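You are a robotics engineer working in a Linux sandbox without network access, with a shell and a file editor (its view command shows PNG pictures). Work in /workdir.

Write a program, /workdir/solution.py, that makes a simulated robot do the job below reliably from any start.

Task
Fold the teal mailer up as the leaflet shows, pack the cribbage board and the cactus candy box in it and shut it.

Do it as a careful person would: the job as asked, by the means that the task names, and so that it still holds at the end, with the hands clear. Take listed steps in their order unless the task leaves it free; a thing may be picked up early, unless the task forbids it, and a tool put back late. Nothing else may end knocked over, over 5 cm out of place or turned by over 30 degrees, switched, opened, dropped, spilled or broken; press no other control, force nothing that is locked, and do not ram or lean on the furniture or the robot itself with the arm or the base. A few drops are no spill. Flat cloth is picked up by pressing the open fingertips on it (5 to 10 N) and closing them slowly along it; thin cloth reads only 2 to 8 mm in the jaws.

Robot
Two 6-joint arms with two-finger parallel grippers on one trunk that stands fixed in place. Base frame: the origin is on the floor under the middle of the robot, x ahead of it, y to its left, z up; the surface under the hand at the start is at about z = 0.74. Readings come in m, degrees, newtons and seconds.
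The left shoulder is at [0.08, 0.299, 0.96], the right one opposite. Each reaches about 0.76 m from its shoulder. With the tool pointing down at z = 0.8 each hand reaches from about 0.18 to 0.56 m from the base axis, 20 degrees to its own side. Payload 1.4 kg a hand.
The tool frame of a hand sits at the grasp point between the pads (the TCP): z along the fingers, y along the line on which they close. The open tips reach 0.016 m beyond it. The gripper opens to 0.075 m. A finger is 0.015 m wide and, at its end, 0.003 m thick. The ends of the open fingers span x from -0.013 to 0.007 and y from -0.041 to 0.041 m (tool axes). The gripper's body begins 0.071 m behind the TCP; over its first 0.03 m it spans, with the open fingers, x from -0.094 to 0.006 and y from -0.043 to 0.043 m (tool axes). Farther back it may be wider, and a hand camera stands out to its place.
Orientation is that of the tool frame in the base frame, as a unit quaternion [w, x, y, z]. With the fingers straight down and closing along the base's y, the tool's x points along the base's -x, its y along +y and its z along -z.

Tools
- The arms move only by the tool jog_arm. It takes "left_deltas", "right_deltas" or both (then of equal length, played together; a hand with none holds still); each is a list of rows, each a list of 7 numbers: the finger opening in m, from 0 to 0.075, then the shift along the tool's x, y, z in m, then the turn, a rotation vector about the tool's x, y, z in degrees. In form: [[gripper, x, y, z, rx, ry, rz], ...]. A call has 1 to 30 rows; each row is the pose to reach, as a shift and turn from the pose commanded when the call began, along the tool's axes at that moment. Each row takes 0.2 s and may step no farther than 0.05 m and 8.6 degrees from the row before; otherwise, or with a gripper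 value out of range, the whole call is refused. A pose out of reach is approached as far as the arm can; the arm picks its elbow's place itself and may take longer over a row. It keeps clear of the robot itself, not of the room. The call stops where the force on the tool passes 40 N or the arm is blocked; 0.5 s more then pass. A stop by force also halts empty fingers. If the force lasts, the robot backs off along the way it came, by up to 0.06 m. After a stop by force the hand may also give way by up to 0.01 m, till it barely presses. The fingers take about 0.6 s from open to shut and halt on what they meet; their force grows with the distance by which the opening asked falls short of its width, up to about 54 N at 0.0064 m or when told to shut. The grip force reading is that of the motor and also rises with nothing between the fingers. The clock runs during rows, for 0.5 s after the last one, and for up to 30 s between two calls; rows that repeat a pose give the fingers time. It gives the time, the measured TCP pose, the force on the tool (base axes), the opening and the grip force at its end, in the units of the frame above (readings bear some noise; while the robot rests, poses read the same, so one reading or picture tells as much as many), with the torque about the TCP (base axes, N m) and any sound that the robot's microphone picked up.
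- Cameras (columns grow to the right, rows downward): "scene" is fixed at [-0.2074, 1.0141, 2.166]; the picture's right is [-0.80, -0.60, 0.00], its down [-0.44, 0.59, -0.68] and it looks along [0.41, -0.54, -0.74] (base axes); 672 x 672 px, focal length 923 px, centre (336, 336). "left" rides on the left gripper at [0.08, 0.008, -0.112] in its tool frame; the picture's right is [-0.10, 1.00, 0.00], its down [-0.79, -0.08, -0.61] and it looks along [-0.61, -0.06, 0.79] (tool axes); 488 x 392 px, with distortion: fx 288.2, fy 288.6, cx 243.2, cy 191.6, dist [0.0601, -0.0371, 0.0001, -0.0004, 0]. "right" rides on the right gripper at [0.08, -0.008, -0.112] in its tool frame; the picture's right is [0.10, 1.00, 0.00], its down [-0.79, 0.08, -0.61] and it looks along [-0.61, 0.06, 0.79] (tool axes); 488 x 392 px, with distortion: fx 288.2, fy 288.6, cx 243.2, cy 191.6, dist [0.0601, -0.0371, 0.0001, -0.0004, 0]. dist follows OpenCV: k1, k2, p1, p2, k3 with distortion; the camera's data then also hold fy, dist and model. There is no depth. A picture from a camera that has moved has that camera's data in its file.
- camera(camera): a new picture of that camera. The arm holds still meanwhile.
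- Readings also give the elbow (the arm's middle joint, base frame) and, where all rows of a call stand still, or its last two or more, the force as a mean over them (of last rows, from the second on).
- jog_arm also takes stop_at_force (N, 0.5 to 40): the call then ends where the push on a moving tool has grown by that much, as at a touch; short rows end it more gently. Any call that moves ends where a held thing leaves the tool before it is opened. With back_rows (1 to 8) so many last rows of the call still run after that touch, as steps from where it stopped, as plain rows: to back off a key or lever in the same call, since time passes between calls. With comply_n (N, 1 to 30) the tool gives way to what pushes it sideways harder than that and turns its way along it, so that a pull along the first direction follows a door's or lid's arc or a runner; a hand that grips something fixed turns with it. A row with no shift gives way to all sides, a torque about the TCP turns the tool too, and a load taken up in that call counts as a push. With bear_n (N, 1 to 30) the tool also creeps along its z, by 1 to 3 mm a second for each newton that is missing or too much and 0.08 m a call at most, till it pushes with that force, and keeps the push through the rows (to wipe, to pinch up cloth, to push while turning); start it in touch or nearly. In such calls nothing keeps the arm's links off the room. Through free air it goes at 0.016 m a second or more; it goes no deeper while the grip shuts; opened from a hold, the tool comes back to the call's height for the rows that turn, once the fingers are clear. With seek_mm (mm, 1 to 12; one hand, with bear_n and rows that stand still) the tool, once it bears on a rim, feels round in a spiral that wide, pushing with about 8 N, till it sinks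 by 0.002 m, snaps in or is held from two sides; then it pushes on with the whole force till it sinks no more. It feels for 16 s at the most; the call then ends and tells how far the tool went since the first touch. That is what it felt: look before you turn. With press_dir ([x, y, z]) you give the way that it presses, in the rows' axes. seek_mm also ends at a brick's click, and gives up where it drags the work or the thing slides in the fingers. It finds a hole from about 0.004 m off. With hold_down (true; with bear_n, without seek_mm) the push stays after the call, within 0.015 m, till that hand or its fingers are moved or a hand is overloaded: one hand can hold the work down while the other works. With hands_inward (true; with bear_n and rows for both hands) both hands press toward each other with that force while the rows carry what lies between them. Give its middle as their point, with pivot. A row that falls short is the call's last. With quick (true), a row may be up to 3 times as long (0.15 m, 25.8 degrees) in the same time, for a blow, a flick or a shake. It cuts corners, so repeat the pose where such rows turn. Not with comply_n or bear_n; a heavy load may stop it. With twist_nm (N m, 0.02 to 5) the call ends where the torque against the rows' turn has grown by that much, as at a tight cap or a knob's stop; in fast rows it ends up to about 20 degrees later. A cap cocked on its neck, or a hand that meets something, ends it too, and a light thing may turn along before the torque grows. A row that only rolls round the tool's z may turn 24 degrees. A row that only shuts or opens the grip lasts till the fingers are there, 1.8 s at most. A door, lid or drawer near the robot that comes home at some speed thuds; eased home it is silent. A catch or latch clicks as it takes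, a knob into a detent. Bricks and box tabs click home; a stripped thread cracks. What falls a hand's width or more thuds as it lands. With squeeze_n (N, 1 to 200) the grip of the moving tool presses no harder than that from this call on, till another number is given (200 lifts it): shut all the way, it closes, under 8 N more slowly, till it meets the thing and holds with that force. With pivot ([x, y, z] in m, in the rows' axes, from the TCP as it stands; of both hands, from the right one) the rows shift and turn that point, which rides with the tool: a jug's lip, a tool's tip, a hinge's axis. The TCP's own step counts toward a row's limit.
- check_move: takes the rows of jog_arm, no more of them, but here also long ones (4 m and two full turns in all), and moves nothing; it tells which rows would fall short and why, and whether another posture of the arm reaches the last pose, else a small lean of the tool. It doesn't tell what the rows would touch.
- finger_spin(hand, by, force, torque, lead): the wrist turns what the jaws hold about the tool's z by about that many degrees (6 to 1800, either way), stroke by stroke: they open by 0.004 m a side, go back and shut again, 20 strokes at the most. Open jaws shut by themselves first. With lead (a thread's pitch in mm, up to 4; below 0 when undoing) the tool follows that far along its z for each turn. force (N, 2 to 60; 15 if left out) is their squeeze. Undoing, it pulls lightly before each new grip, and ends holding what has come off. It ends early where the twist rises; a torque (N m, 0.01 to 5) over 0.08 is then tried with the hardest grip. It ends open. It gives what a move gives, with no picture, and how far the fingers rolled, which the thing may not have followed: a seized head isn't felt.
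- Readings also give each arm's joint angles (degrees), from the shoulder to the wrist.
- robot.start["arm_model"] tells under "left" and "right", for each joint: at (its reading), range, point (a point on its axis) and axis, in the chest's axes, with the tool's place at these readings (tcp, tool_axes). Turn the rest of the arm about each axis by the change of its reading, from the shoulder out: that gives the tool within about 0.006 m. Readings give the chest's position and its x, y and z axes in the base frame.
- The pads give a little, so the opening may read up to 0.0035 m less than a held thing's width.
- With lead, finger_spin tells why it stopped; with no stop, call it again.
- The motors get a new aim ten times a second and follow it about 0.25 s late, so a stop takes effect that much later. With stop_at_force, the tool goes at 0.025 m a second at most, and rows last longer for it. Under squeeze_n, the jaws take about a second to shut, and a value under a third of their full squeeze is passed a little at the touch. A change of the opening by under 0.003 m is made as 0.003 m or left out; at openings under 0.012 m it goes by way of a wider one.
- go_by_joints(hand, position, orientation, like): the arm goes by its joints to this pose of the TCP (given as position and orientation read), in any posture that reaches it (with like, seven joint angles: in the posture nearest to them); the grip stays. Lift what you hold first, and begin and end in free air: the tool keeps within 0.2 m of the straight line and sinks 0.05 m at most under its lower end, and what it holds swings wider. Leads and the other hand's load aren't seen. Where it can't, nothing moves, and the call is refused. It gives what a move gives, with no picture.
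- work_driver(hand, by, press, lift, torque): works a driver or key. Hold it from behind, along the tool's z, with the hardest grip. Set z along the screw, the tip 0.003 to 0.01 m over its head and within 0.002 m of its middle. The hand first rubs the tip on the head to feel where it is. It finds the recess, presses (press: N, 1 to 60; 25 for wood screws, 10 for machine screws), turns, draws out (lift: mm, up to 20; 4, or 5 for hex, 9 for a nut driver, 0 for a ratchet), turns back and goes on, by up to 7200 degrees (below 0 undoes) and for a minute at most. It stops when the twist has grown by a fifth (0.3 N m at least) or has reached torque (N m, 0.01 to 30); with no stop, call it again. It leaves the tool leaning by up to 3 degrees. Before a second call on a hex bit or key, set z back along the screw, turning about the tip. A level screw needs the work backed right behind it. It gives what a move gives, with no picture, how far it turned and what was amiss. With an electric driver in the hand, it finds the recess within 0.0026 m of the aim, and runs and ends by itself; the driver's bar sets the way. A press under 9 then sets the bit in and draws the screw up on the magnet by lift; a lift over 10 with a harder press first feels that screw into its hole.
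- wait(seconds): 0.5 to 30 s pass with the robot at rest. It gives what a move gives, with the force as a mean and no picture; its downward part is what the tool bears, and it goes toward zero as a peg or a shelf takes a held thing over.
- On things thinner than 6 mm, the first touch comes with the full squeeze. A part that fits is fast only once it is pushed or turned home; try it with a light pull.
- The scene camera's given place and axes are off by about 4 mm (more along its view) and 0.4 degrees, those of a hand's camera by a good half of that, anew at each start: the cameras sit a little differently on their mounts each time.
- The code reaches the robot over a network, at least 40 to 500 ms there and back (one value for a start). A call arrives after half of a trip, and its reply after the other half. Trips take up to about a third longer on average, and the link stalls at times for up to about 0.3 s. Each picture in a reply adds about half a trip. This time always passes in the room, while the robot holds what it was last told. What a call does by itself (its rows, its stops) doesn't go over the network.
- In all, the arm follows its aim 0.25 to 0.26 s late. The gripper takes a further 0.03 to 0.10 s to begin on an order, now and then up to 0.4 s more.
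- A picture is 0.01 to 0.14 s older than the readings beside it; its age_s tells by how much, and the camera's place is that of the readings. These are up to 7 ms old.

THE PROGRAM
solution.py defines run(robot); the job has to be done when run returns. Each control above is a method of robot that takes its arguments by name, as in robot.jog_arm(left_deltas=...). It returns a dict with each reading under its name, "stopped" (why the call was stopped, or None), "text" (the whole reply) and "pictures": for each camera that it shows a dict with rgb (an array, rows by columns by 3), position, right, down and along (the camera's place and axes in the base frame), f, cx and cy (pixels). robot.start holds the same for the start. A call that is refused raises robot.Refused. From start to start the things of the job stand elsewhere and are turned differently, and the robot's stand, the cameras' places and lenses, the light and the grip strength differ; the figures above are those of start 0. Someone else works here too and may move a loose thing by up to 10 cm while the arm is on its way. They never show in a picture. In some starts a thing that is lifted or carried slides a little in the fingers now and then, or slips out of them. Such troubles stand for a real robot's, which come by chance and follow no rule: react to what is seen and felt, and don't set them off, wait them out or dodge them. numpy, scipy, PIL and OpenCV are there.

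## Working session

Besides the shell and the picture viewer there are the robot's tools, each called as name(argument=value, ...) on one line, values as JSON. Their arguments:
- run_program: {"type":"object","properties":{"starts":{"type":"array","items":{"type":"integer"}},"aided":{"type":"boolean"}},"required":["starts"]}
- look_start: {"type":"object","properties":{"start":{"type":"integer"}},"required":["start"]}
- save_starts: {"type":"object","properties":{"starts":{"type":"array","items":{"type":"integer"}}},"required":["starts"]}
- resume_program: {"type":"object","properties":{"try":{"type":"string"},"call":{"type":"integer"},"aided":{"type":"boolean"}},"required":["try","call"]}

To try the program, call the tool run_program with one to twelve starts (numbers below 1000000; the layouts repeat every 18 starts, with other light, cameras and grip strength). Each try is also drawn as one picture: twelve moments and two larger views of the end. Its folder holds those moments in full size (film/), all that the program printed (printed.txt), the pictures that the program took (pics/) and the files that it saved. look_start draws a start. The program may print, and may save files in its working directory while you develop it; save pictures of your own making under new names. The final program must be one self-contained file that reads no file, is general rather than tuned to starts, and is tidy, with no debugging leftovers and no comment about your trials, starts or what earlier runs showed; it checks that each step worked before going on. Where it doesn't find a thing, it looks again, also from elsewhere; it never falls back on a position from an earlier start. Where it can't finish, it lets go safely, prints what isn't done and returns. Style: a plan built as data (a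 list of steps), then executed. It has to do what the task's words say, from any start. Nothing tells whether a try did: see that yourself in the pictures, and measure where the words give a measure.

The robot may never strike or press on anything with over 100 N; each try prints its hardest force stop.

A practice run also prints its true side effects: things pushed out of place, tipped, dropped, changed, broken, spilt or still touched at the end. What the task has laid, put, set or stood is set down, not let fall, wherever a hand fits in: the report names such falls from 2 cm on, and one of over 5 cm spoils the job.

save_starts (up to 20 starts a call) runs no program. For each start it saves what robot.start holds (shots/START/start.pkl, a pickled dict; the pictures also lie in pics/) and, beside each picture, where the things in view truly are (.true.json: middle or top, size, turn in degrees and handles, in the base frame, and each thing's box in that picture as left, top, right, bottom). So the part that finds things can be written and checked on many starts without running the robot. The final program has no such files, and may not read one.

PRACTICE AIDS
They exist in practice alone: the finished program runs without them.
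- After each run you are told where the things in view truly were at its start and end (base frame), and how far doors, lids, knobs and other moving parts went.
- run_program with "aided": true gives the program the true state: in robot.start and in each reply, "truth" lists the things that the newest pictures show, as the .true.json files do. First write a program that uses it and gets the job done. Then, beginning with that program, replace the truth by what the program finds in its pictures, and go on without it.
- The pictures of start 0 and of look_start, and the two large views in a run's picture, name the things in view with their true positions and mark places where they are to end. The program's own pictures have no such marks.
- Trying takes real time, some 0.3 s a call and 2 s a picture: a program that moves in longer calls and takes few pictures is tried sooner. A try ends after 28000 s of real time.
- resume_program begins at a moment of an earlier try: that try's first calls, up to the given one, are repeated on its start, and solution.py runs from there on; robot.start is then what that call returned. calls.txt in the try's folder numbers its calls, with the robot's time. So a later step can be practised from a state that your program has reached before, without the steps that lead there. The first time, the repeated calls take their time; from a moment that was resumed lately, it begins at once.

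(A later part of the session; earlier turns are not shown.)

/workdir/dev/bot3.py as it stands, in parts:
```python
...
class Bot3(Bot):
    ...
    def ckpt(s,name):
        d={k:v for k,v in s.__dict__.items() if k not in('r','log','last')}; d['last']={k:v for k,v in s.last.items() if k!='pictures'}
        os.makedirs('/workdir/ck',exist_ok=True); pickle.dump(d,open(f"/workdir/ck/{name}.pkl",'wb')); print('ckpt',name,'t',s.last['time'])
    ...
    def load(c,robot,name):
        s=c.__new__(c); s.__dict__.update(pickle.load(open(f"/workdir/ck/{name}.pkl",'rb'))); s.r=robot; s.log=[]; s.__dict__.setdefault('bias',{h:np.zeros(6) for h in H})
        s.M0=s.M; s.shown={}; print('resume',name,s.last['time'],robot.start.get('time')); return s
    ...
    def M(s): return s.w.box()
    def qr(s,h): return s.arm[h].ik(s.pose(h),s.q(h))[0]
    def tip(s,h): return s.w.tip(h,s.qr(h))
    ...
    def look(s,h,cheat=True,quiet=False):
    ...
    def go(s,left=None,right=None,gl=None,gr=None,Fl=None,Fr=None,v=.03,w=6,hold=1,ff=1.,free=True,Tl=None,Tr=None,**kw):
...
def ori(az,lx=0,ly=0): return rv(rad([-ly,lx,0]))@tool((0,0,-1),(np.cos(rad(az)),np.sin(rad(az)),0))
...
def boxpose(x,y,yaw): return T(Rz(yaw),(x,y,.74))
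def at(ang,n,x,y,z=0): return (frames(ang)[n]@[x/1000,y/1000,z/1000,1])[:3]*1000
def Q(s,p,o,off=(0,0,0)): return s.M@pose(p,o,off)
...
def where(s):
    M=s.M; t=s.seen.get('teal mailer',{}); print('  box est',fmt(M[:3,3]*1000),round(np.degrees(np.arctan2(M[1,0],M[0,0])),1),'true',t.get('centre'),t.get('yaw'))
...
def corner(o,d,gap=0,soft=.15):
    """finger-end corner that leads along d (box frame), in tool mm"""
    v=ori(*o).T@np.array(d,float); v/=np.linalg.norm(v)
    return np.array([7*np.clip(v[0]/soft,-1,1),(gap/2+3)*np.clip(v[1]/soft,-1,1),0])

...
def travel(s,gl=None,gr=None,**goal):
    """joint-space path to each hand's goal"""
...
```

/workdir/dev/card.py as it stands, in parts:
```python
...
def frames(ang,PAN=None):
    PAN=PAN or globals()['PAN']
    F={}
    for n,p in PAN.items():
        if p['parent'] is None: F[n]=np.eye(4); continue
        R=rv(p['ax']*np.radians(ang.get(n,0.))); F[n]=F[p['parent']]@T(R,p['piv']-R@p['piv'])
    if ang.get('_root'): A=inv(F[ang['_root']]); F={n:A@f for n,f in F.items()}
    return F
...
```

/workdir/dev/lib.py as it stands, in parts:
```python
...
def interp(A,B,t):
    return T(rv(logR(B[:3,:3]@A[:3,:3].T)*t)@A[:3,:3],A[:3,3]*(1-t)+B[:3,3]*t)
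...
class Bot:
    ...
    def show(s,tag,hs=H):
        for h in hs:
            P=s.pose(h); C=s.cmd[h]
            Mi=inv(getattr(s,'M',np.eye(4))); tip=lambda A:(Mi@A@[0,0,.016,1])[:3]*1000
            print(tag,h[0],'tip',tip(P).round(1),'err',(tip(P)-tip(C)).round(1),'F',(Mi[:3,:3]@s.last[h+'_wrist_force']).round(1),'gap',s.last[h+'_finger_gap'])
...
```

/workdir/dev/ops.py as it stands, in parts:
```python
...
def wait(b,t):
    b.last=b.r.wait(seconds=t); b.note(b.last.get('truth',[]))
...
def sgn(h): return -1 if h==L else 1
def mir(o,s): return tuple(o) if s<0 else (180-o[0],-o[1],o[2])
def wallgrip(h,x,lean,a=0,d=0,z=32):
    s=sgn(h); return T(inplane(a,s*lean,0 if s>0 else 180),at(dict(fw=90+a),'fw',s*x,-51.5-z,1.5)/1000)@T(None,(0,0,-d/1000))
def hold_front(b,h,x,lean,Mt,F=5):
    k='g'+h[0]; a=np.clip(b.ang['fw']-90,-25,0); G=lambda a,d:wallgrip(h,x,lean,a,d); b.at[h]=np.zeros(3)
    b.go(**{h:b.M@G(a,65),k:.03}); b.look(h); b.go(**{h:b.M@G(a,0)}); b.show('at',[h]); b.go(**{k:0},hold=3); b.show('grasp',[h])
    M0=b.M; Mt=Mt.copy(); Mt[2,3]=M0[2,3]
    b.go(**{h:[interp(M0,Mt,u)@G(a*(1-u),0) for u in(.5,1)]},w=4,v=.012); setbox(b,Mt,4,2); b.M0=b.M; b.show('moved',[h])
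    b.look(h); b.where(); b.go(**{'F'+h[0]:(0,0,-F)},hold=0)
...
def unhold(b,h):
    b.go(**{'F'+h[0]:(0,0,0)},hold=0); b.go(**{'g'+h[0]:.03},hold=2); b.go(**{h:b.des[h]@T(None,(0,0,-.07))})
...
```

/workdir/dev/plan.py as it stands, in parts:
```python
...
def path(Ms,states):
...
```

```bash
cd /workdir; cat dev/hand.py dev/plan.py dev/dry.py dev/p_wing.py dev/mont.py dev/crop.py
```

```text
import numpy as np
from kin import *
def boxv(x,y,z): return np.array([(a,b,c) for a in x for b in y for c in z],float)
def cyl(a,b,r,n=10):
    a=np.array(a,float);b=np.array(b,float); d=(b-a)/np.linalg.norm(b-a); u=np.cross(d,[.3,.5,.8]); u/=np.linalg.norm(u); v=np.cross(d,u)
    ring=r*(np.outer(np.cos(np.arange(n)*2*np.pi/n),u)+np.outer(np.sin(np.arange(n)*2*np.pi/n),v)); return np.r_[a+ring,b+ring]
SEC=[(0,-7,7,3),(-25,-20,7,6),(-50,-48,7,13),(-72,-92,7,26),(-86,-92,7,26)]
def hand_parts(gap,h):
    """convex pieces in the fingertip frame, m"""
    P={}
    for s in(1,-1):
        for k,(a,b) in enumerate(zip(SEC,SEC[1:])):
            P[f"f{'+' if s>0 else '-'}{k}"]=np.concatenate([boxv(c[1:3],(s*gap*500,s*(gap*500+c[3])),c[:1]) for c in(a,b)])
    P['rail']=boxv((-94,6),(-43,43),(-87,-108))
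    P['body']=cyl((-44,0,-100),(-44,0,-215),32)
    c=8 if h=='left' else -8
    P['stalk']=cyl((-20,c,-135),(80,c,-135),6,6)
    P['cam']=boxv((66,98),(c-15,c+15),(-122,-152))
    return {k:v/1000 for k,v in P.items()}
def arm_parts(arm,q):
    M,J,p=arm.fk(q,True); A=J[3:].T
    up=np.cross(A[2],p[3]-p[2]); up/=np.linalg.norm(up)
    return dict(upper=cyl(p[1],p[2],.042),elbow=cyl(p[2]-A[2]*.05,p[2]+A[2]*.05,.042),fore=cyl(p[2]-up*.05,p[3],.036),j4=cyl(p[3]-A[3]*.04,p[3]+A[3]*.04,.035),j5=cyl(p[4],p[4]+A[4]*np.sign(A[4]@(p[4]-p[5]))*.055,.036))
import numpy as np, pickle, cv2
from kin import *; from card import PAN,frames; from hand import *
from scipy.spatial import ConvexHull, cKDTree
from functools import lru_cache
rad=np.radians; TIP=T(None,[0,0,.016]); H=('left','right')
_st=pickle.load(open('/workdir/shots/0/start.pkl','rb')); ARM={h:Arm(_st,h) for h in H}
KJ=np.array([80,80,80,10,10,10.])
def ori(az,lx=0,ly=0): return rv(rad([-ly,lx,0]))@tool((0,0,-1),(np.cos(rad(az)),np.sin(rad(az)),0))
def pose(p,o,off=(0,0,0)): return T(ori(*o),np.array(p,float)/1000)@T(None,-np.array(off,float)/1000)
def surf(v,step):
    out=[v]
    for t in ConvexHull(v).simplices:
        a,b,c=v[t]; n=int(np.ceil(max(np.linalg.norm(b-a),np.linalg.norm(c-a),np.linalg.norm(c-b))/step))
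        i,j=np.meshgrid(np.arange(n+1),np.arange(n+1)); k=i+j<=n; out.append(a+np.outer(i[k],b-a)/n+np.outer(j[k],c-a)/n)
    p=np.concatenate(out); _,i=np.unique(np.round(p/step*1.3),axis=0,return_index=True); return np.r_[v,p[i]]
@lru_cache(None)
def cloud(g,h):
    P=hand_parts(g/1000,h); pts=[surf(v,.004 if k[0]=='f' and k[2] in'01' else .008) for k,v in P.items()]
    return np.concatenate(pts),np.concatenate([[k]*len(p) for k,p in zip(P,pts)])
EDG={}
for n,p in PAN.items():
    e=np.roll(p['poly'],-1,0)-p['poly']; nn=np.c_[e[:,1],-e[:,0]]; nn/=np.linalg.norm(nn,axis=1)[:,None]; EDG[n]=(nn,(p['poly']*nn).sum(1))
def panel_dist(P,F):
    D=[]
    for n,f in F.items():
        L=(P-f[:3,3])@f[:3,:3]; d2=(L[:,:2]@EDG[n][0].T-EDG[n][1]).max(1); dz=np.abs(L[:,2]-.0015)-.0015
        D.append(np.hypot(np.maximum(d2,0),np.maximum(dz,0))+np.minimum(np.maximum(d2,dz),0))
    D.append(P[:,2]); return np.array(D)
def capsules(h,q):
    M,J,p=ARM[h].fk(q,True); A=J[3:].T; G=M@TIP; up=np.cross(A[2],p[3]-p[2]); up/=np.linalg.norm(up); ln=lambda a,b,r,n:[(*(a+(b-a)*t),r) for t in np.linspace(0,1,n)]
    s=A[4]*np.sign(A[4]@(p[4]-p[5]))
    return np.array(ln(p[1],p[2],.045,6)+ln(p[2]-up*.05,p[3],.04,9)+ln(p[3]-A[3]*.015,p[3]+A[3]*.015,.042,2)+ln(p[4]+s*.015,p[4]+s*.035,.04,2))
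def solve(h,G,q=None):
    q1,e=ARM[h].ik(G@inv(TIP),q,n=40)
    if e>1e-3 and q is not None: q1,e=ARM[h].ik(G@inv(TIP),None,n=40)
    return q1,e
def margin(h,q): l=ARM[h].lim; return np.degrees(np.minimum(q-l[:,0],l[:,1]-q))
def stand_dist(P,x0=.475,y0=-.04):
    u=np.array([np.sin(rad(35)),np.cos(rad(35))]); v=P[:,[0,2]]-[x0,.74]; d=np.c_[v@[-u[1],u[0]],v@u-.36,P[:,1]-y0]
    return np.linalg.norm(np.maximum(d,0),axis=1)+np.minimum(d.max(1),0)
def check(M,ang,hands,qs=None):
    """hands: {h:(pose in box frame, gap mm, force in box frame)} -> dict of (value, what)"""
    F=frames(ang); names=list(F)+['table']; r={}; W={}; qs={} if qs is None else qs
    for h,(G,g,Fo) in hands.items():
        c,lab=cloud(int(g),h); P=c@G[:3,:3].T+G[:3,3]; far=np.linalg.norm(c,axis=1) if g<10 else -c[:,2]
        D=panel_dist(P,F)*1000; k=far>.012 if not np.any(Fo) or g>10 else far>.024; need=np.minimum(far*1000/60,1)[k]; S=D[:,k]/need; i,j=np.unravel_index(S.argmin(),S.shape)
        r[h[0]+'card']=(S[i,j],f'{lab[k][j]}/{names[i]}'); r[h[0]+'pen']=(np.maximum(10-S.min(0),0).mean(),'')
        q,e=solve(h,M@G,qs.get(h)); qs[h]=q
        Mq,J,_=ARM[h].fk(q,True); Jt=J[:3]+np.cross(J[3:].T,Mq[:3,2]*.016).T; qc=q+Jt.T@(M[:3,:3]@np.array(Fo,float))/KJ
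        m=np.minimum(margin(h,q),margin(h,qc)); m[2]=min(m[2],np.degrees(min(q[2],qc[2]))-25); r[h[0]+'joint']=(m.min()-e*1000,f'J{m.argmin()+1}')
        r[h[0]+'flex']=(25-np.degrees(np.abs(qc-q)[3:]).max(),'')
        Gc=ARM[h].fk(qc)@TIP; Pw=np.r_[P@M[:3,:3].T+M[:3,3],(c@Gc[:3,:3].T+Gc[:3,3])[far>.05]][::2]; cap=np.r_[capsules(h,q),capsules(h,qc)]; W[h]=(Pw,cap)
        A=np.r_[np.c_[Pw,np.zeros(len(Pw))],cap[np.r_[6:19,25:38]]]
        r[h[0]+'shelf']=((np.hypot(np.maximum(A[:,0]-.14,0),np.maximum(np.abs(A[:,2]-.87)-.025,0))-A[:,3]).min()*1000,'')
        r[h[0]+'stand']=((stand_dist(A[:,:3])-A[:,3]).min()*1000,'')
        cb=(cap[6:19,:3]-M[:3,3])@M[:3,:3]; Dc=(panel_dist(cb,F)-cap[6:19,3])*1000; r[h[0]+'arm']=(Dc.min(),names[Dc.min(1).argmin()])
    if len(W)==2:
        (a,ca),(b,cb)=W.values(); ta,tb=cKDTree(a),cKDTree(b)
        d=[ta.query(b,distance_upper_bound=.06)[0].min(),(ta.query(cb[:,:3])[0]-cb[:,3]).min(),(tb.query(ca[:,:3])[0]-ca[:,3]).min(),(np.linalg.norm(ca[:,None,:3]-cb[None,:,:3],axis=2)-ca[:,None,3]-cb[None,:,3]).min()]
        r['hands']=(min(min(d),.06)*1000,['hh','hL-aR','hR-aL','aa'][int(np.argmin(d))])
    return r
WANT=dict(flex=10,card=12,joint=10,shelf=25,arm=20,ands=22,stand=20)
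def path(Ms,states):
    worst={}; cost=0
    for M in Ms:
        qs={}
        for k,(ang,hands) in enumerate(states):
            for n,(v,w) in check(M,ang,hands,qs).items():
                if n[1:]=='pen': cost+=v*20; continue
                cost+=max(0,1-v/WANT[n[1:]])**2 if v>-WANT[n[1:]] else 4-v/WANT[n[1:]]
                if n not in worst or v<worst[n][0]: worst[n]=(v,w,k)
    return cost,worst
def report(w): return ' '.join(f'{n}={v:.0f}({t}@{k})' for n,(v,t,k) in w.items() if v<2*WANT[n[1:]])
def optimise(Ms,make,x0,sd,reg=.02,n=250,seed=0):
    rng=np.random.default_rng(seed); x0=np.array(x0,float); sd=np.array(sd,float)
    f=lambda x:path(Ms,make(x))[0]+reg*(((x-x0)/sd)**2).sum(); x=x0.copy(); c=f(x); s=.6
    for i in range(n):
        y=x+s*sd*rng.normal(size=len(x))*(rng.random(len(x))<.5); d=f(y)
        if d<c: x,c=y,d; s=min(1,s*1.4)
        else: s=max(.08,s*.96)
    x=np.round(x); c,w=path(Ms,make(x)); print(x.astype(int).tolist(),round(c,2),report(w),flush=True); return x
def boxpose(x,y,yaw): return T(Rz(yaw),(x,y,.74))
def at(ang,n,x,y,z=0): return (frames(ang)[n]@[x/1000,y/1000,z/1000,1])[:3]*1000
def draw(M,states,out='/workdir/pics/a.png',views=((0,0),(90,0),(0,89)),sc=.75):
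    rows=[]
    for az,el in views:
        V=Rx(el-90)@Rz(-az); row=[]
        for ang,hands in states:
            im=np.full((330,400,3),235,np.uint8); items=[]
            for n,f in frames(ang).items():
                p=PAN[n]['poly']; items.append((np.r_[np.c_[p,0*p[:,0]],np.c_[p,0*p[:,0]+.003]]@f[:3,:3].T+f[:3,3],(150,150,40)))
            for h,(G,g,_) in hands.items():
                col=(90,90,220) if h=='left' else (220,120,90); q,_=solve(h,M@G); Mi=inv(M)
                items+=[(v@G[:3,:3].T+G[:3,3],col) for v in hand_parts(g/1000,h).values()]+[(v@Mi[:3,:3].T+Mi[:3,3],col) for k,v in arm_parts(ARM[h],q).items() if k[0]=='j']
            for v,col in sorted([(v@V.T,c) for v,c in items],key=lambda t:t[0][:,2].mean()):
                hull=cv2.convexHull(np.c_[200+v[:,0]*1000*sc,(300 if el<45 else 190)-v[:,1]*1000*sc].astype(np.int32)); o=im.copy(); cv2.fillPoly(o,[hull],col); im=cv2.addWeighted(o,.55,im,.45,0); cv2.polylines(im,[hull],True,(30,30,30),1)
            row.append(im)
        rows.append(np.hstack(row))
    cv2.imwrite(out,np.vstack(rows))
def multi(Ms,make,x0s,sd,n=200,reg=.02):
    import os,sys
    for k in(0,1):
        if os.fork()==0:
            for x0 in x0s[k::2]: optimise(Ms,make,x0,sd,reg,n)
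    os.wait(); os.wait()
def corner(o,d,gap=0,soft=.15):
    v=ori(*o).T@np.array(d,float); v/=np.linalg.norm(v)
    return np.array([7*np.clip(v[0]/soft,-1,1),(gap/2+3)*np.clip(v[1]/soft,-1,1),0])
def cpose(p,o,d,gap=0): return pose(p,o,corner(o,d,gap))
def report(w): return ' '.join(f'{n}={v:.0f}({t}@{k})' for n,(v,t,k) in w.items() if v<1.4*WANT[n[1:]])
A=np.array
def contact(ang,n,E,u,o,s=15):
    f=frames(ang)[n]; e=at(ang,n,*E); nz=f[:3,2]; a=ori(*o)[:,2]; uu=f[:3,:2]@A(u,float)
    return pose(e+s*(a if a@nz<0 else uu),o,corner(o,nz)),nz
def holder(p,o,F=15): return (cpose(p,o,(0,0,-1)),0,(0,0,-F))
def pusher(ang,n,E,u,o,s=15,T=3): G,nz=contact(ang,n,E,u,o,s); return (G,0,nz*T)
"""dry-run an op in the box frame, then search the box pose that suits both arms"""
from ops import *
import plan, itertools, os
class Nop:
    def __getattr__(s,k): return lambda *a,**kw:{}
class Dry:
    def __init__(s,ang,**des):
        s.M=np.eye(4); s.ang=dict(ang); s.des=dict(des); s.F={h:np.zeros(3) for h in H}; s.grip={h:.003 for h in H}; s.at={}; s.st=[]; s.r=Nop(); s.w=Nop(); s.tags=[]
    Q=Q
    def tip(s,h): return s.des[h]
    def look(s,*a,**k): pass
    cam=where=note=look
    def show(s,tag,*a,**k): s.tags.append((len(s.st)-1,tag))
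    def go(s,left=None,right=None,gl=None,gr=None,Fl=None,Fr=None,**kw):
        way={h:([p] if isinstance(p,np.ndarray) else list(p)) for h,p in (('left',left),('right',right)) if p is not None}
        for i in range(max([len(p) for p in way.values()]+[1])):
            for h,p in way.items(): s.des[h]=p[min(i,len(p)-1)]
            for h,F,g in((L,Fl,gl),(R,Fr,gr)):
                if F is not None: F=A(F,float).reshape(-1,3); s.F[h]=F[min(i,len(F)-1)]
                if g is not None: g=np.atleast_1d(g); s.grip[h]=g[min(i,len(g)-1)]
            s.st.append((dict(s.ang),{h:(G,s.grip[h]*1000,s.F[h]) for h,G in s.des.items()}))
    def travel(s,**kw): s.go(**kw)
def margins(M,st):
    out={}
    for h in H:
        q=None; last=None; w=(99,'',0)
        for k,(_,hands) in enumerate(st):
            if h not in hands or hands[h][0] is last: continue
            last=hands[h][0]; q,e=plan.solve(h,M@last,q); m=plan.margin(h,q); m[2]=(np.degrees(q[2])-20)/2
            w=min(w,(m.min()-e*1000,f'J{m.argmin()+1}',k))
            if w[0]<-5: break
        out[h]=w
        if w[0]<-5: break
    return out
def search(st,xs=(.34,.37),ys=(-.1,-.05,0,.05,.1),yaws=(-60,-75,-90,-105,-120),top=5,keep=14):
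    r=[]
    for p in itertools.product(xs,ys,yaws): m=margins(boxpose(*p),st); r.append((min(v[0] for v in m.values()),p,m))
    r=[t for t in r if t[0]>5]; o=[]
    for v,p,m in r:
        w=plan.path([boxpose(*p)],st[::1 if len(r)<keep else 2])[1]; w={n:v for n,v in w.items() if n[1:] in('shelf','arm','ands','stand')}
        o.append((min(v,*[x[0] for n,x in w.items() if n[1:]!='arm']),p,' '.join(f'{h[0]}{v:.0f}({j}@{k})' for h,(v,j,k) in m.items()),plan.report(w)))
    for t in sorted(o,reverse=True)[:top]: print(*t[1:])
from plan import *
import ops,sys
base=dict(fw=90,bw=90,rfe=90,rbe=90,lfe=90,lbe=90,row=90,rwt=87,riw=93,low=90,lwt=87,liw=93)
def opt(make,x0,sd,n=200,reg=.02,seed=0):
    rng=np.random.default_rng(seed); x0=A(x0,float); sd=A(sd,float)
    f=lambda x:path([boxpose(x[0]/1000,x[1]/1000,x[2])],make(x[3:]))
    cost=lambda x:f(x)[0]+reg*(((x-x0)/sd)**2).sum(); x=x0.copy(); c=cost(x); s=.6
    for i in range(n):
        y=x+s*sd*rng.normal(size=len(x))*(rng.random(len(x))<.4); d=cost(y)
        if d<c: x,c=y,d; s=min(1,s*1.4)
        else: s=max(.1,s*.96)
    x=np.round(x); c,w=f(x); print(x.astype(int).tolist(),round(c,2),report(w),flush=True)
def wing(h):
    s=ops.sgn(h); g=ops.other(h); n=h[0]+'lw'
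    def make(x):
        st=[]
        for th,l in((-15,0),(30,12),(70,10),(110,0),(142,-3)):
            ang=dict(base,l=l,**{n:th}); t=(th+15)/157
            if h=='left': ang['rlw']=84
            o=ops.mir(x[:3]*(1-t)+x[3:6]*t,s); nz=frames(ang)[n][:3,2]
            st.append((ang,{h:(pose(at(ang,n,s*(77.3+36),114.6+58),o,corner(o,nz)),0,2*nz),g:(ops.wallgrip(g,46,38),3,(0,0,-5))}))
        return st
    return make
def flap(h,flip):
    s=ops.sgn(h); g=ops.other(h)
    def make(x):
        st=[]
        for ph in(0,40,80,112):
            ang=dict(base,tf=ph,rlw=84,llw=84); G=T(Rx(ph)@Ry(s*x[0])@ori((180 if s<0 else 0)+flip),at(ang,'tf',s*x[1],214+x[2],1.5)/1000)
            st.append((ang,{h:(G,3,(0,0,0)),g:(ops.wallgrip(g,46,38),3,(0,0,-5))}))
        return st
    return make
if __name__=='__main__':
    k=sys.argv[1]
    if k=='w':
        for h,y in(('left',50),('right',20)):
            for az in(180,250): print(h,end=' '); opt(wing(h),[370,y,-90,az,-45,5,az,-45,-20],[15,40,12,30,10,10,30,10,10],120)
    else:
        for h,y,yaw in(('left',-30,-80),('right',80,-100)):
            for flip in(0,180): print(h,flip,end=' '); opt(flap(h,flip),[380,y,yaw,55,55,32],[20,40,15,12,1,3],120)
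import sys,glob,os
from PIL import Image,ImageDraw
def mont(files,out,cols=3,scale=1.0):
    ims=[Image.open(f).convert('RGB') for f in files]
    w=int(488*scale);h=int(392*scale)
    if all(i.size[0]==i.size[1] for i in ims): h=w
    W=Image.new('RGB',(w*cols,h*((len(ims)+cols-1)//cols)))
    for k,(i,f) in enumerate(zip(ims,files)):
        s=min(w/i.size[0],h/i.size[1]); i=i.resize((int(i.size[0]*s),int(i.size[1]*s)),Image.LANCZOS)
        ImageDraw.Draw(i).text((3,3),os.path.basename(f)[:-4],fill=(255,255,0))
        W.paste(i,(w*(k%cols),h*(k//cols)))
    W.save(out)
if __name__=='__main__':
    # mont.py run first last cols scale [pattern]
    d=sorted(glob.glob(f'/workdir/runs/{sys.argv[1]}*'))[-1]
    a,b=int(sys.argv[2]),int(sys.argv[3])
    pat=sys.argv[6] if len(sys.argv)>6 else ''
    fs=[f for f in sorted(glob.glob(d+'/pics/*.png')) if a<=int(os.path.basename(f).split('_')[0])<=b and pat in os.path.basename(f)]
    print(len(fs),[os.path.basename(f)[:-4] for f in fs])
    mont(fs,'/workdir/pics/m.png',int(sys.argv[4]),float(sys.argv[5]))
import sys,glob,os,cv2,numpy as np
# crop.py RUN pattern first last x0 y0 x1 y1 scale cols
d=sorted(glob.glob(f'/workdir/runs/{sys.argv[1]}*'))[-1]; a,b,x0,y0,x1,y1=map(int,sys.argv[3:9]); sc=float(sys.argv[9]); cols=int(sys.argv[10])
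fs=[f for f in sorted(glob.glob(d+f'/pics/*{sys.argv[2]}*.png')) if a<=int(os.path.basename(f).split('_')[0])<=b]
ims=[cv2.resize(cv2.imread(f)[y0:y1,x0:x1],None,fx=sc,fy=sc,interpolation=cv2.INTER_CUBIC) for f in fs]
ims=[(255*(i/255)**.7).astype(np.uint8) for i in ims]
for i,f in zip(ims,fs): cv2.putText(i,os.path.basename(f)[:3],(3,12),0,.4,(0,255,255))
ims+=[ims[0]*0]*(-len(ims)%cols); cv2.imwrite('/workdir/pics/m.png',np.vstack([np.hstack(ims[k:k+cols]) for k in range(0,len(ims),cols)]))
```

```bash
cd /workdir; ls runs | tail -3; ls runs/072_start11 runs/072_start11/pics | head -80; tail -5 runs/072_start11/calls.txt; tail -30 runs/072_start11/printed.txt
```

```text
070_start11
071_start11
072_start11
runs/072_start11:
calls.txt
film
film.png
fit027.png
fit028.png
fit029.png
fit030.png
fit031.png
pics
printed.txt
solution.py

runs/072_start11/pics:
242_left.json
242_left.png
254_right.json
254_right.png
258_right.json
258_right.png
268_left.json
268_left.png
271_left.json
271_left.png
275_left.json
275_left.png
283_left.json
283_left.png
285_left.json
285_left.png
289_left.json
289_left.png
296_scene.json
296_scene.png
298_left.json
298_left.png
301_left.json
301_left.png
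306_left.json
306_left.png
310_left.json
310_left.png
314_left.json
314_left.png
324_scene.json
324_scene.png
271 484.4 s jog_arm
272 485.8 s jog_arm
273 487.2 s jog_arm
274 488.7 s jog_arm
275 488.8 s camera
lfe148 |l[-57.1 -26.5 29.6] e[1.9 -1.5 7.4] F[0 -0 -0] |M[2 10 2] -1 t1 lfe=156
held |l[-56.7 -26.9 29.5] e[2.3 -2.0 7.3] F[-0 -0 0] |M[2 10 3] -1 t1 
free |l[-135.7 -33.4 83.4] e[0.2 -4.7 1.2] F[-1 -1 -1] |M[2 10 3] -1 t1 lfe=93
carried |r[46.9 -54.6 32.8] e[0.2 -1.9 -0.6] F[-2 0 6] g2.2/53 |M[-4 -4 2] 2 t0 
ckpt p t 451.0
  look31 l 228/312 chi7 [2.1 12.5 -0.3] 
tilt |r[52.3 -53.5 38.7] e[1.3 -1.5 0.6] F[-0 0 2] g2.2/53 |M[0 -3 12] 2 t7 
under |l[-196.2 -5.5 8.7] e[0.8 2.5 4.7] F[-1 1 -1] |M[0 -3 12] 2 t7 
down |r[51.5 -52.8 32.5] e[4.9 -0.7 -0.8] F[2 -2 6] g2.5/53 |M[4 -1 1] 1 t0 liw=4 low=8 lwt=5
w30 |l[-175.7 -8.1 63.0] e[0.7 -0.1 2.8] F[-2 2 -0] |M[4 -1 1] 1 t0 liw=8 low=26 lwt=9
w60 |l[-134.0 -5.8 102.2] e[-4.1 2.2 4.2] F[-2 1 0] |M[4 -1 1] 1 t0 low=56
w90 |l[-81.3 -1.3 115.3] e[-7.8 6.7 10.3] F[-2 2 -1] |M[4 -1 1] 1 t0 liw=6 low=85 lwt=7
open |l[-76.6 3.1 116.1] e[-6.0 6.1 11.5] F[-1 -0 1] g50.1/0 |M[4 -1 1] 1 t0 low=90
psi70 |l[-58.5 4.3 98.5] e[-7.9 7.3 12.9] F[-3 -2 3] g50.1/0 |M[4 -1 1] 1 t0 liw=13 lwt=31
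psi90 |l[-51.3 5.5 87.8] e[-4.8 8.5 15.5] F[-2 -2 3] g50.1/0 |M[4 -1 1] 1 t0 lwt=51
z40 |l[-95.4 7.4 55.7] e[-4.9 10.4 15.7] F[-0 -0 1] g50.1/0 |M[4 -1 1] 1 t0 liw=11 lwt=81
z28 |l[-92.7 9.7 48.6] e[-2.2 12.7 20.6] F[0 -2 3] g50.1/0 |M[4 -1 1] 1 t0 lwt=99
z20 |l[-86.7 13.0 43.6] e[3.8 16.0 23.6] F[0 -0 2] g50.1/0 |M[4 -1 1] 1 t0 liw=20
g34 |l[-69.6 14.8 44.6] e[3.9 17.8 24.6] F[2 0 1] g34.2/1 |M[4 -1 1] 1 t0 liw=35
g18 |l[-76.4 11.6 36.7] e[5.1 14.6 16.7] F[0 -1 7] g20.2/15 |M[4 -1 1] 1 t0 lfe=91 liw=61
g13 |l[-77.0 11.2 36.8] e[7.0 14.2 16.8] F[-3 -2 10] g18.2/32 |M[4 -1 1] 1 t0 liw=70 lwt=93
light |l[-76.4 10.7 36.6] e[7.6 13.7 16.6] F[-3 -2 9] g17.1/53 |M[4 -1 1] 1 t0 liw=76 lwt=88
      87.8 76.3
   ! {'heard': 'click', 'stopped in row 6 (left hand)': 'the held thing left the tool; the commanded pose is now the measured one'}
drag |l[-83.7 -2.7 7.8] e[0.8 0.3 -4.2] F[-1 0 5] g9.5/2 |M[2 -2 2] 2 t0 liw=91 lwt=89
      89.4 91.1
free |l[-94.9 -26.5 65.3] e[-10.4 -23.5 -21.7] F[-0 0 -1] g25.8/0 |M[-3 -4 3] 3 t1 liw=93 lwt=86
      86.2 93.1
locked True
ckpt q t 488.7
```

View /workdir/runs/072_start11/film.png

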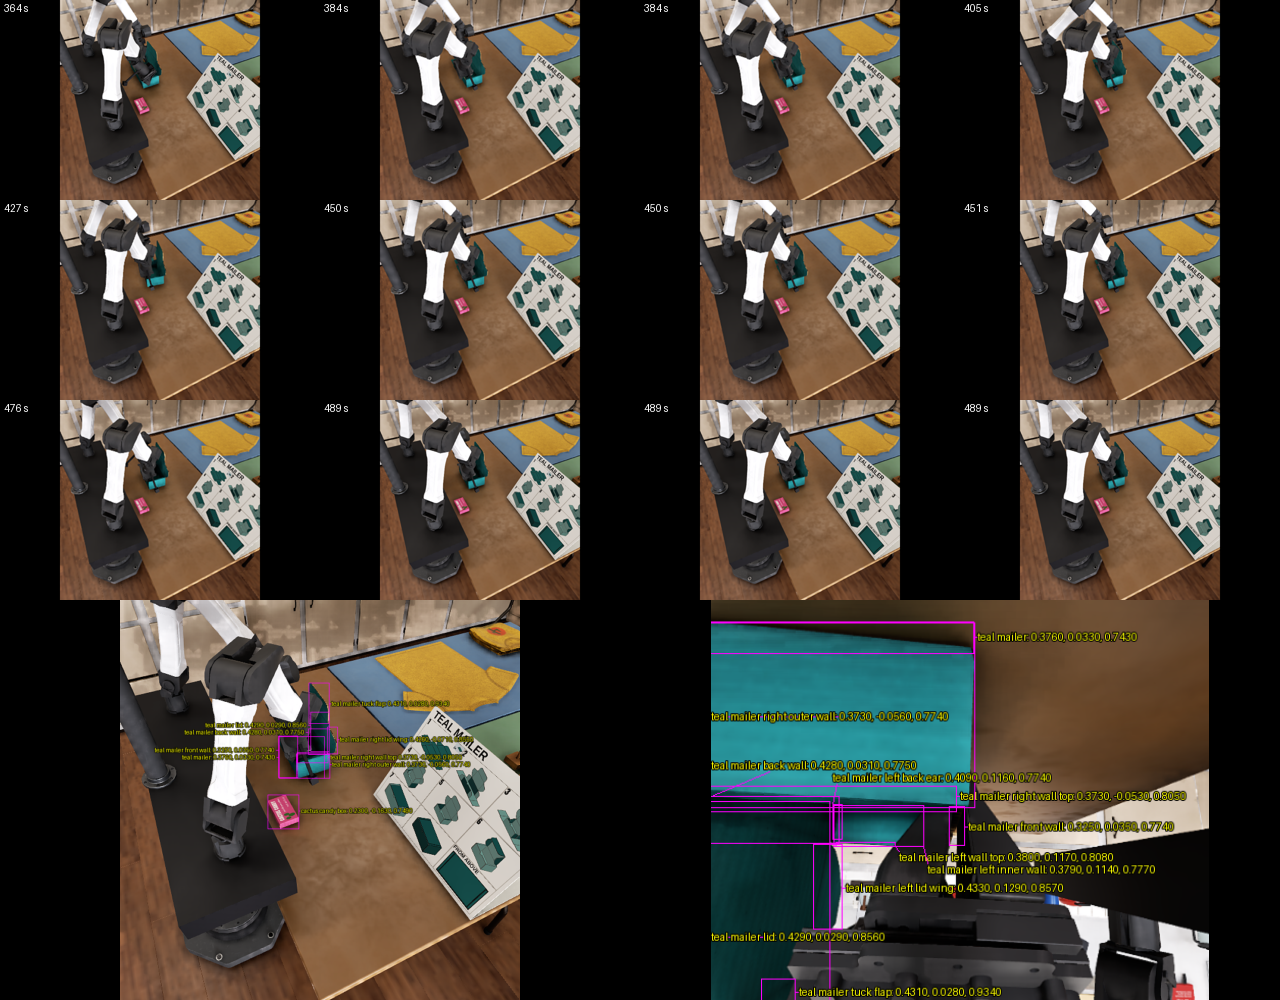

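```bash
cd /workdir
cat >> dev/ops.py <<'E'
def rise(b,h,z=.95,g=None):
    G=b.des[h].copy(); G[2,3]=z; b.go(**{h:G,'F'+h[0]:(0,0,0)},**({} if g is None else {'g'+h[0]:g}))
def pack(b,h,c,yaw,az,width,zt,z0,y=-3):
    """zt: tip height over the item's underside, z0: height of what it goes on"""
    k='g'+h[0]; G=lambda z:T(ori(yaw),(c[0],c[1],.74+z)); b.at[h]=np.zeros(3)
    b.travel(**{h:G(.10),k:.075}); b.cam(h); b.go(**{h:G(.03)}); b.go(**{h:G(zt/1000)},v=.01); b.go(**{k:width/1000-.008},hold=4); b.show('grip',[h]); b.cam(h)
    b.go(**{h:G(.10)}); wait(b,.5); b.show('lifted',[h]); b.travel(**{h:b.Q((sgn(h)*150,y-25,110),(az,0,0))}); b.go(**{h:b.Q((0,y-5,100),(az,0,0))}); b.look(h)
    b.go(**{h:b.Q((0,y,z0+zt+12),(az,0,0))},v=.02); b.show('low',[h]); b.go(**{h:b.Q((0,y,z0+zt-1),(az,0,0))},v=.005,free=False); b.show('down',[h]); b.cam(h)
    b.go(**{k:width/1000+.007},hold=3); b.go(**{h:[b.Q((0,y,90),(az,0,0)),b.Q((sgn(h)*150,y-35,110),(az,0,0))]}); b.show('out',[h])
WINGK={L:[267,-67,-21,250,-55,-24],R:[211,-69,-18,264,-50,-32]}
def wing(b,h,top=150,hold=8,r=36,zc=58):
    s=sgn(h); n=h[0]+'lw'; k=h[0]
    def P(th,dr=0):
        ang=dict(b.ang,bw=90,l=np.interp(th,(-5,30,70,110,142),(0,10,10,0,-3)),**{n:th}); nz=frames(ang)[n][:3,2]; o=mir([np.interp(th,(-15,142),WINGK[h][i::3]) for i in range(3)],s)
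        return b.Q(at(ang,n,s*(77.3+r+dr),114.6+zc),o,corner(o,nz)),nz
    up=lambda G,d:G@T(None,(0,0,-d/1000))
    b.at[h]=np.zeros(3); b.travel(**{h:up(P(-20)[0],70),'g'+k:0}); b.look(h); b.go(**{h:P(-20)[0]},v=.02); b.show('behind',[h]); b.cam(h)
    for ths in((0,20,40),(60,80,100),(120,135,top)):
        b.go(**{h:[P(th)[0] for th in ths],'F'+k:[P(th)[1]*np.interp(th,(0,40,140),(0,1.5,2.5)) for th in ths]},v=.01); b.show(f'{n}{ths[-1]}',[h])
    b.cam(h); wait(b,hold); b.show('held',[h])
    b.go(**{h:[P(th)[0] for th in(125,100,75)]+[up(P(70)[0],70)],'F'+k:(0,0,0)},v=.015); b.show('free',[h])
E
cat > solution.py <<'E'
import sys; sys.path.insert(0,'/workdir/dev')
from ops import *
@guarded
def run(robot):
    b=Bot3.load(robot,'q'); Q=b.Q
    b.bias[L]*=0; b.qd[L]=b.qr(L); b.des[L]=b.tip(L)
    b.go(left=T(None,(-.01,.04,.05))@b.des[L]); b.show('L')
    unhold(b,R); b.go(right=T(None,(0,-.06,.02))@b.des[R]); b.look(R); b.where()
    pack(b,L,(.336,.454),-1,180,42,4,3)
    pack(b,R,(.23,-.163),91,180,55,6,20); b.cam('scene'); b.ckpt('r')
    b.travel(right=b.M@wallgrip(R,46,38,0,65)); hold_front(b,R,46,38,boxpose(.348,.037,-111)); wing(b,L); b.ckpt('s')
E
```

```text
(no output)
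```

resume_program(try="072_start11", call=275, aided=true)

```text
start 11: the program ran to its end; ended at 496 s after 6 calls; force stops 0; side effects: none; picture: runs/073_start11/film.png
truly, at the start (base frame, m): teal mailer middle [0.408, 0.015, 0.741], turned -99.0 degrees; cribbage board middle [0.529, 0.264, 0.748], turned 51.0 degrees; teal mailer inside top [0.412, 0.014, 0.743], turned -99.0 degrees; cactus candy box middle [0.23, -0.163, 0.749], turned 91.0 degrees; teal mailer right front ear middle [0.31, -0.079, 0.741], turned to -0.0 degrees (shut 90.0, open 0.0); teal mailer right outer wall middle [0.389, -0.104, 0.741], turned to -0.0 degrees (shut 90.0, open 0.0); teal mailer right wall top middle [0.383, -0.138, 0.741], turned to -0.0 degrees (shut 90.0, open 0.0); teal mailer right inner wall middle [0.378, -0.172, 0.741], turned to -0.0 degrees (shut 90.0, open 0.0); teal mailer front wall middle [0.326, 0.028, 0.741], turned to 0.0 degrees (shut 90.0, open 0.0); teal mailer right back ear middle [0.471, -0.104, 0.741], turned to 0.0 degrees (shut 90.0, open 0.0); teal mailer back wall middle [0.49, 0.001, 0.741], turned to -0.0 degrees (shut 90.0, open 0.0); teal mailer left front ear middle [0.344, 0.134, 0.741], turned to -0.0 degrees (shut 90.0, open 0.0); teal mailer right lid wing middle [0.554, -0.11, 0.741], turned to 0.0 degrees (shut 90.0, open 0.0); teal mailer left outer wall middle [0.427, 0.133, 0.741], turned to -0.0 degrees (shut 90.0, open 0.0); teal mailer lid middle [0.57, -0.011, 0.741], turned to -0.0 degrees (shut 90.0, open 0.0); teal mailer left back ear middle [0.505, 0.108, 0.741], turned to 0.0 degrees (shut 90.0, open 0.0)
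truly, at the end (base frame, m): teal mailer middle [0.382, 0.035, 0.741], turned -93.0 degrees; cribbage board middle [0.336, 0.454, 0.748], turned -1.0 degrees; cactus candy box middle [0.23, -0.163, 0.749], turned 91.0 degrees; teal mailer left wall top middle [0.386, 0.12, 0.805], turned to 86.2 degrees (shut 90.0, open 0.0); teal mailer right wall top middle [0.378, -0.05, 0.805], turned to 86.7 degrees (shut 90.0, open 0.0); teal mailer left front ear middle [0.357, 0.122, 0.771], turned to 89.5 degrees (shut 90.0, open 0.0); teal mailer left lid wing middle [0.439, 0.133, 0.854], turned to 0.6 degrees (shut 90.0, open 0.0); teal mailer left outer wall middle [0.386, 0.124, 0.773], turned to 89.6 degrees (shut 90.0, open 0.0); teal mailer left inner wall middle [0.385, 0.117, 0.774], turned to 93.1 degrees (shut 90.0, open 0.0); teal mailer right lid wing middle [0.43, -0.067, 0.854], turned to -1.3 degrees (shut 90.0, open 0.0); teal mailer right outer wall middle [0.378, -0.053, 0.773], turned to 89.6 degrees (shut 90.0, open 0.0); teal mailer left back ear middle [0.415, 0.119, 0.772], turned to 89.4 degrees (shut 90.0, open 0.0); teal mailer front wall middle [0.331, 0.038, 0.773], turned to 90.5 degrees (shut 90.0, open 0.0); teal mailer lid middle [0.434, 0.033, 0.854], turned to -0.6 degrees (shut 90.0, open 0.0); teal mailer tuck flap middle [0.436, 0.033, 0.932], turned to 0.2 degrees (shut 90.0, open 0.0); teal mailer back wall middle [0.433, 0.033, 0.773], turned to 89.6 degrees (shut 90.0, open 0.0)
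truly, parts that move: teal mailer right front ear turns from 90 (shut) to 0 (open) degrees: -0 at the start, -0 to 89.5 on the way, 89.5 at the end; teal mailer right outer wall turns from 90 (shut) to 0 (open) degrees: -0 at the start, -0 to 90 on the way, 89.6 at the end; teal mailer right wall top turns from 90 (shut) to 0 (open) degrees: -0 at the start, -0 to 87.2 on the way, 86.7 at the end; teal mailer right inner wall turns from 90 (shut) to 0 (open) degrees: -0 at the start, -0 to 110 on the way, 92.6 at the end; teal mailer front wall turns from 90 (shut) to 0 (open) degrees: 0 at the start, 0 to 91 on the way, 90.5 at the end; teal mailer right back ear turns from 90 (shut) to 0 (open) degrees: 0 at the start, 0 to 0 on the way, 0 at the end; teal mailer back wall turns from 90 (shut) to 0 (open) degrees: -0 at the start, -0 to 91 on the way, 89.6 at the end; teal mailer left front ear turns from 90 (shut) to 0 (open) degrees: -0 at the start, -1 to 156.7 on the way, 89.5 at the end
resume q 488.7 488.8
L |l[-135.5 -40.6 111.9] e[-1.2 -2.2 -3.4] F[0 1 -1] g25.5/0 |r[48.4 -52.2 34.1] e[1.8 -0.1 0.8] F[0 -0 -1] g2.5/53 bw=90 fw=91 lbe=89 lfe=90 liw=93 low=90 lwt=86 rfe=90 riw=93 row=90 rwt=87
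  look32 r 120/248 chi13 [1.9 -1.8 1.4] 
  box est [378.3 33.0 740.0] -92.8 true [0.382, 0.035, 0.741] -93.0
   no IK left 0.098 [-33.  11. 123.  51.  90. 118.]
ABORT
```

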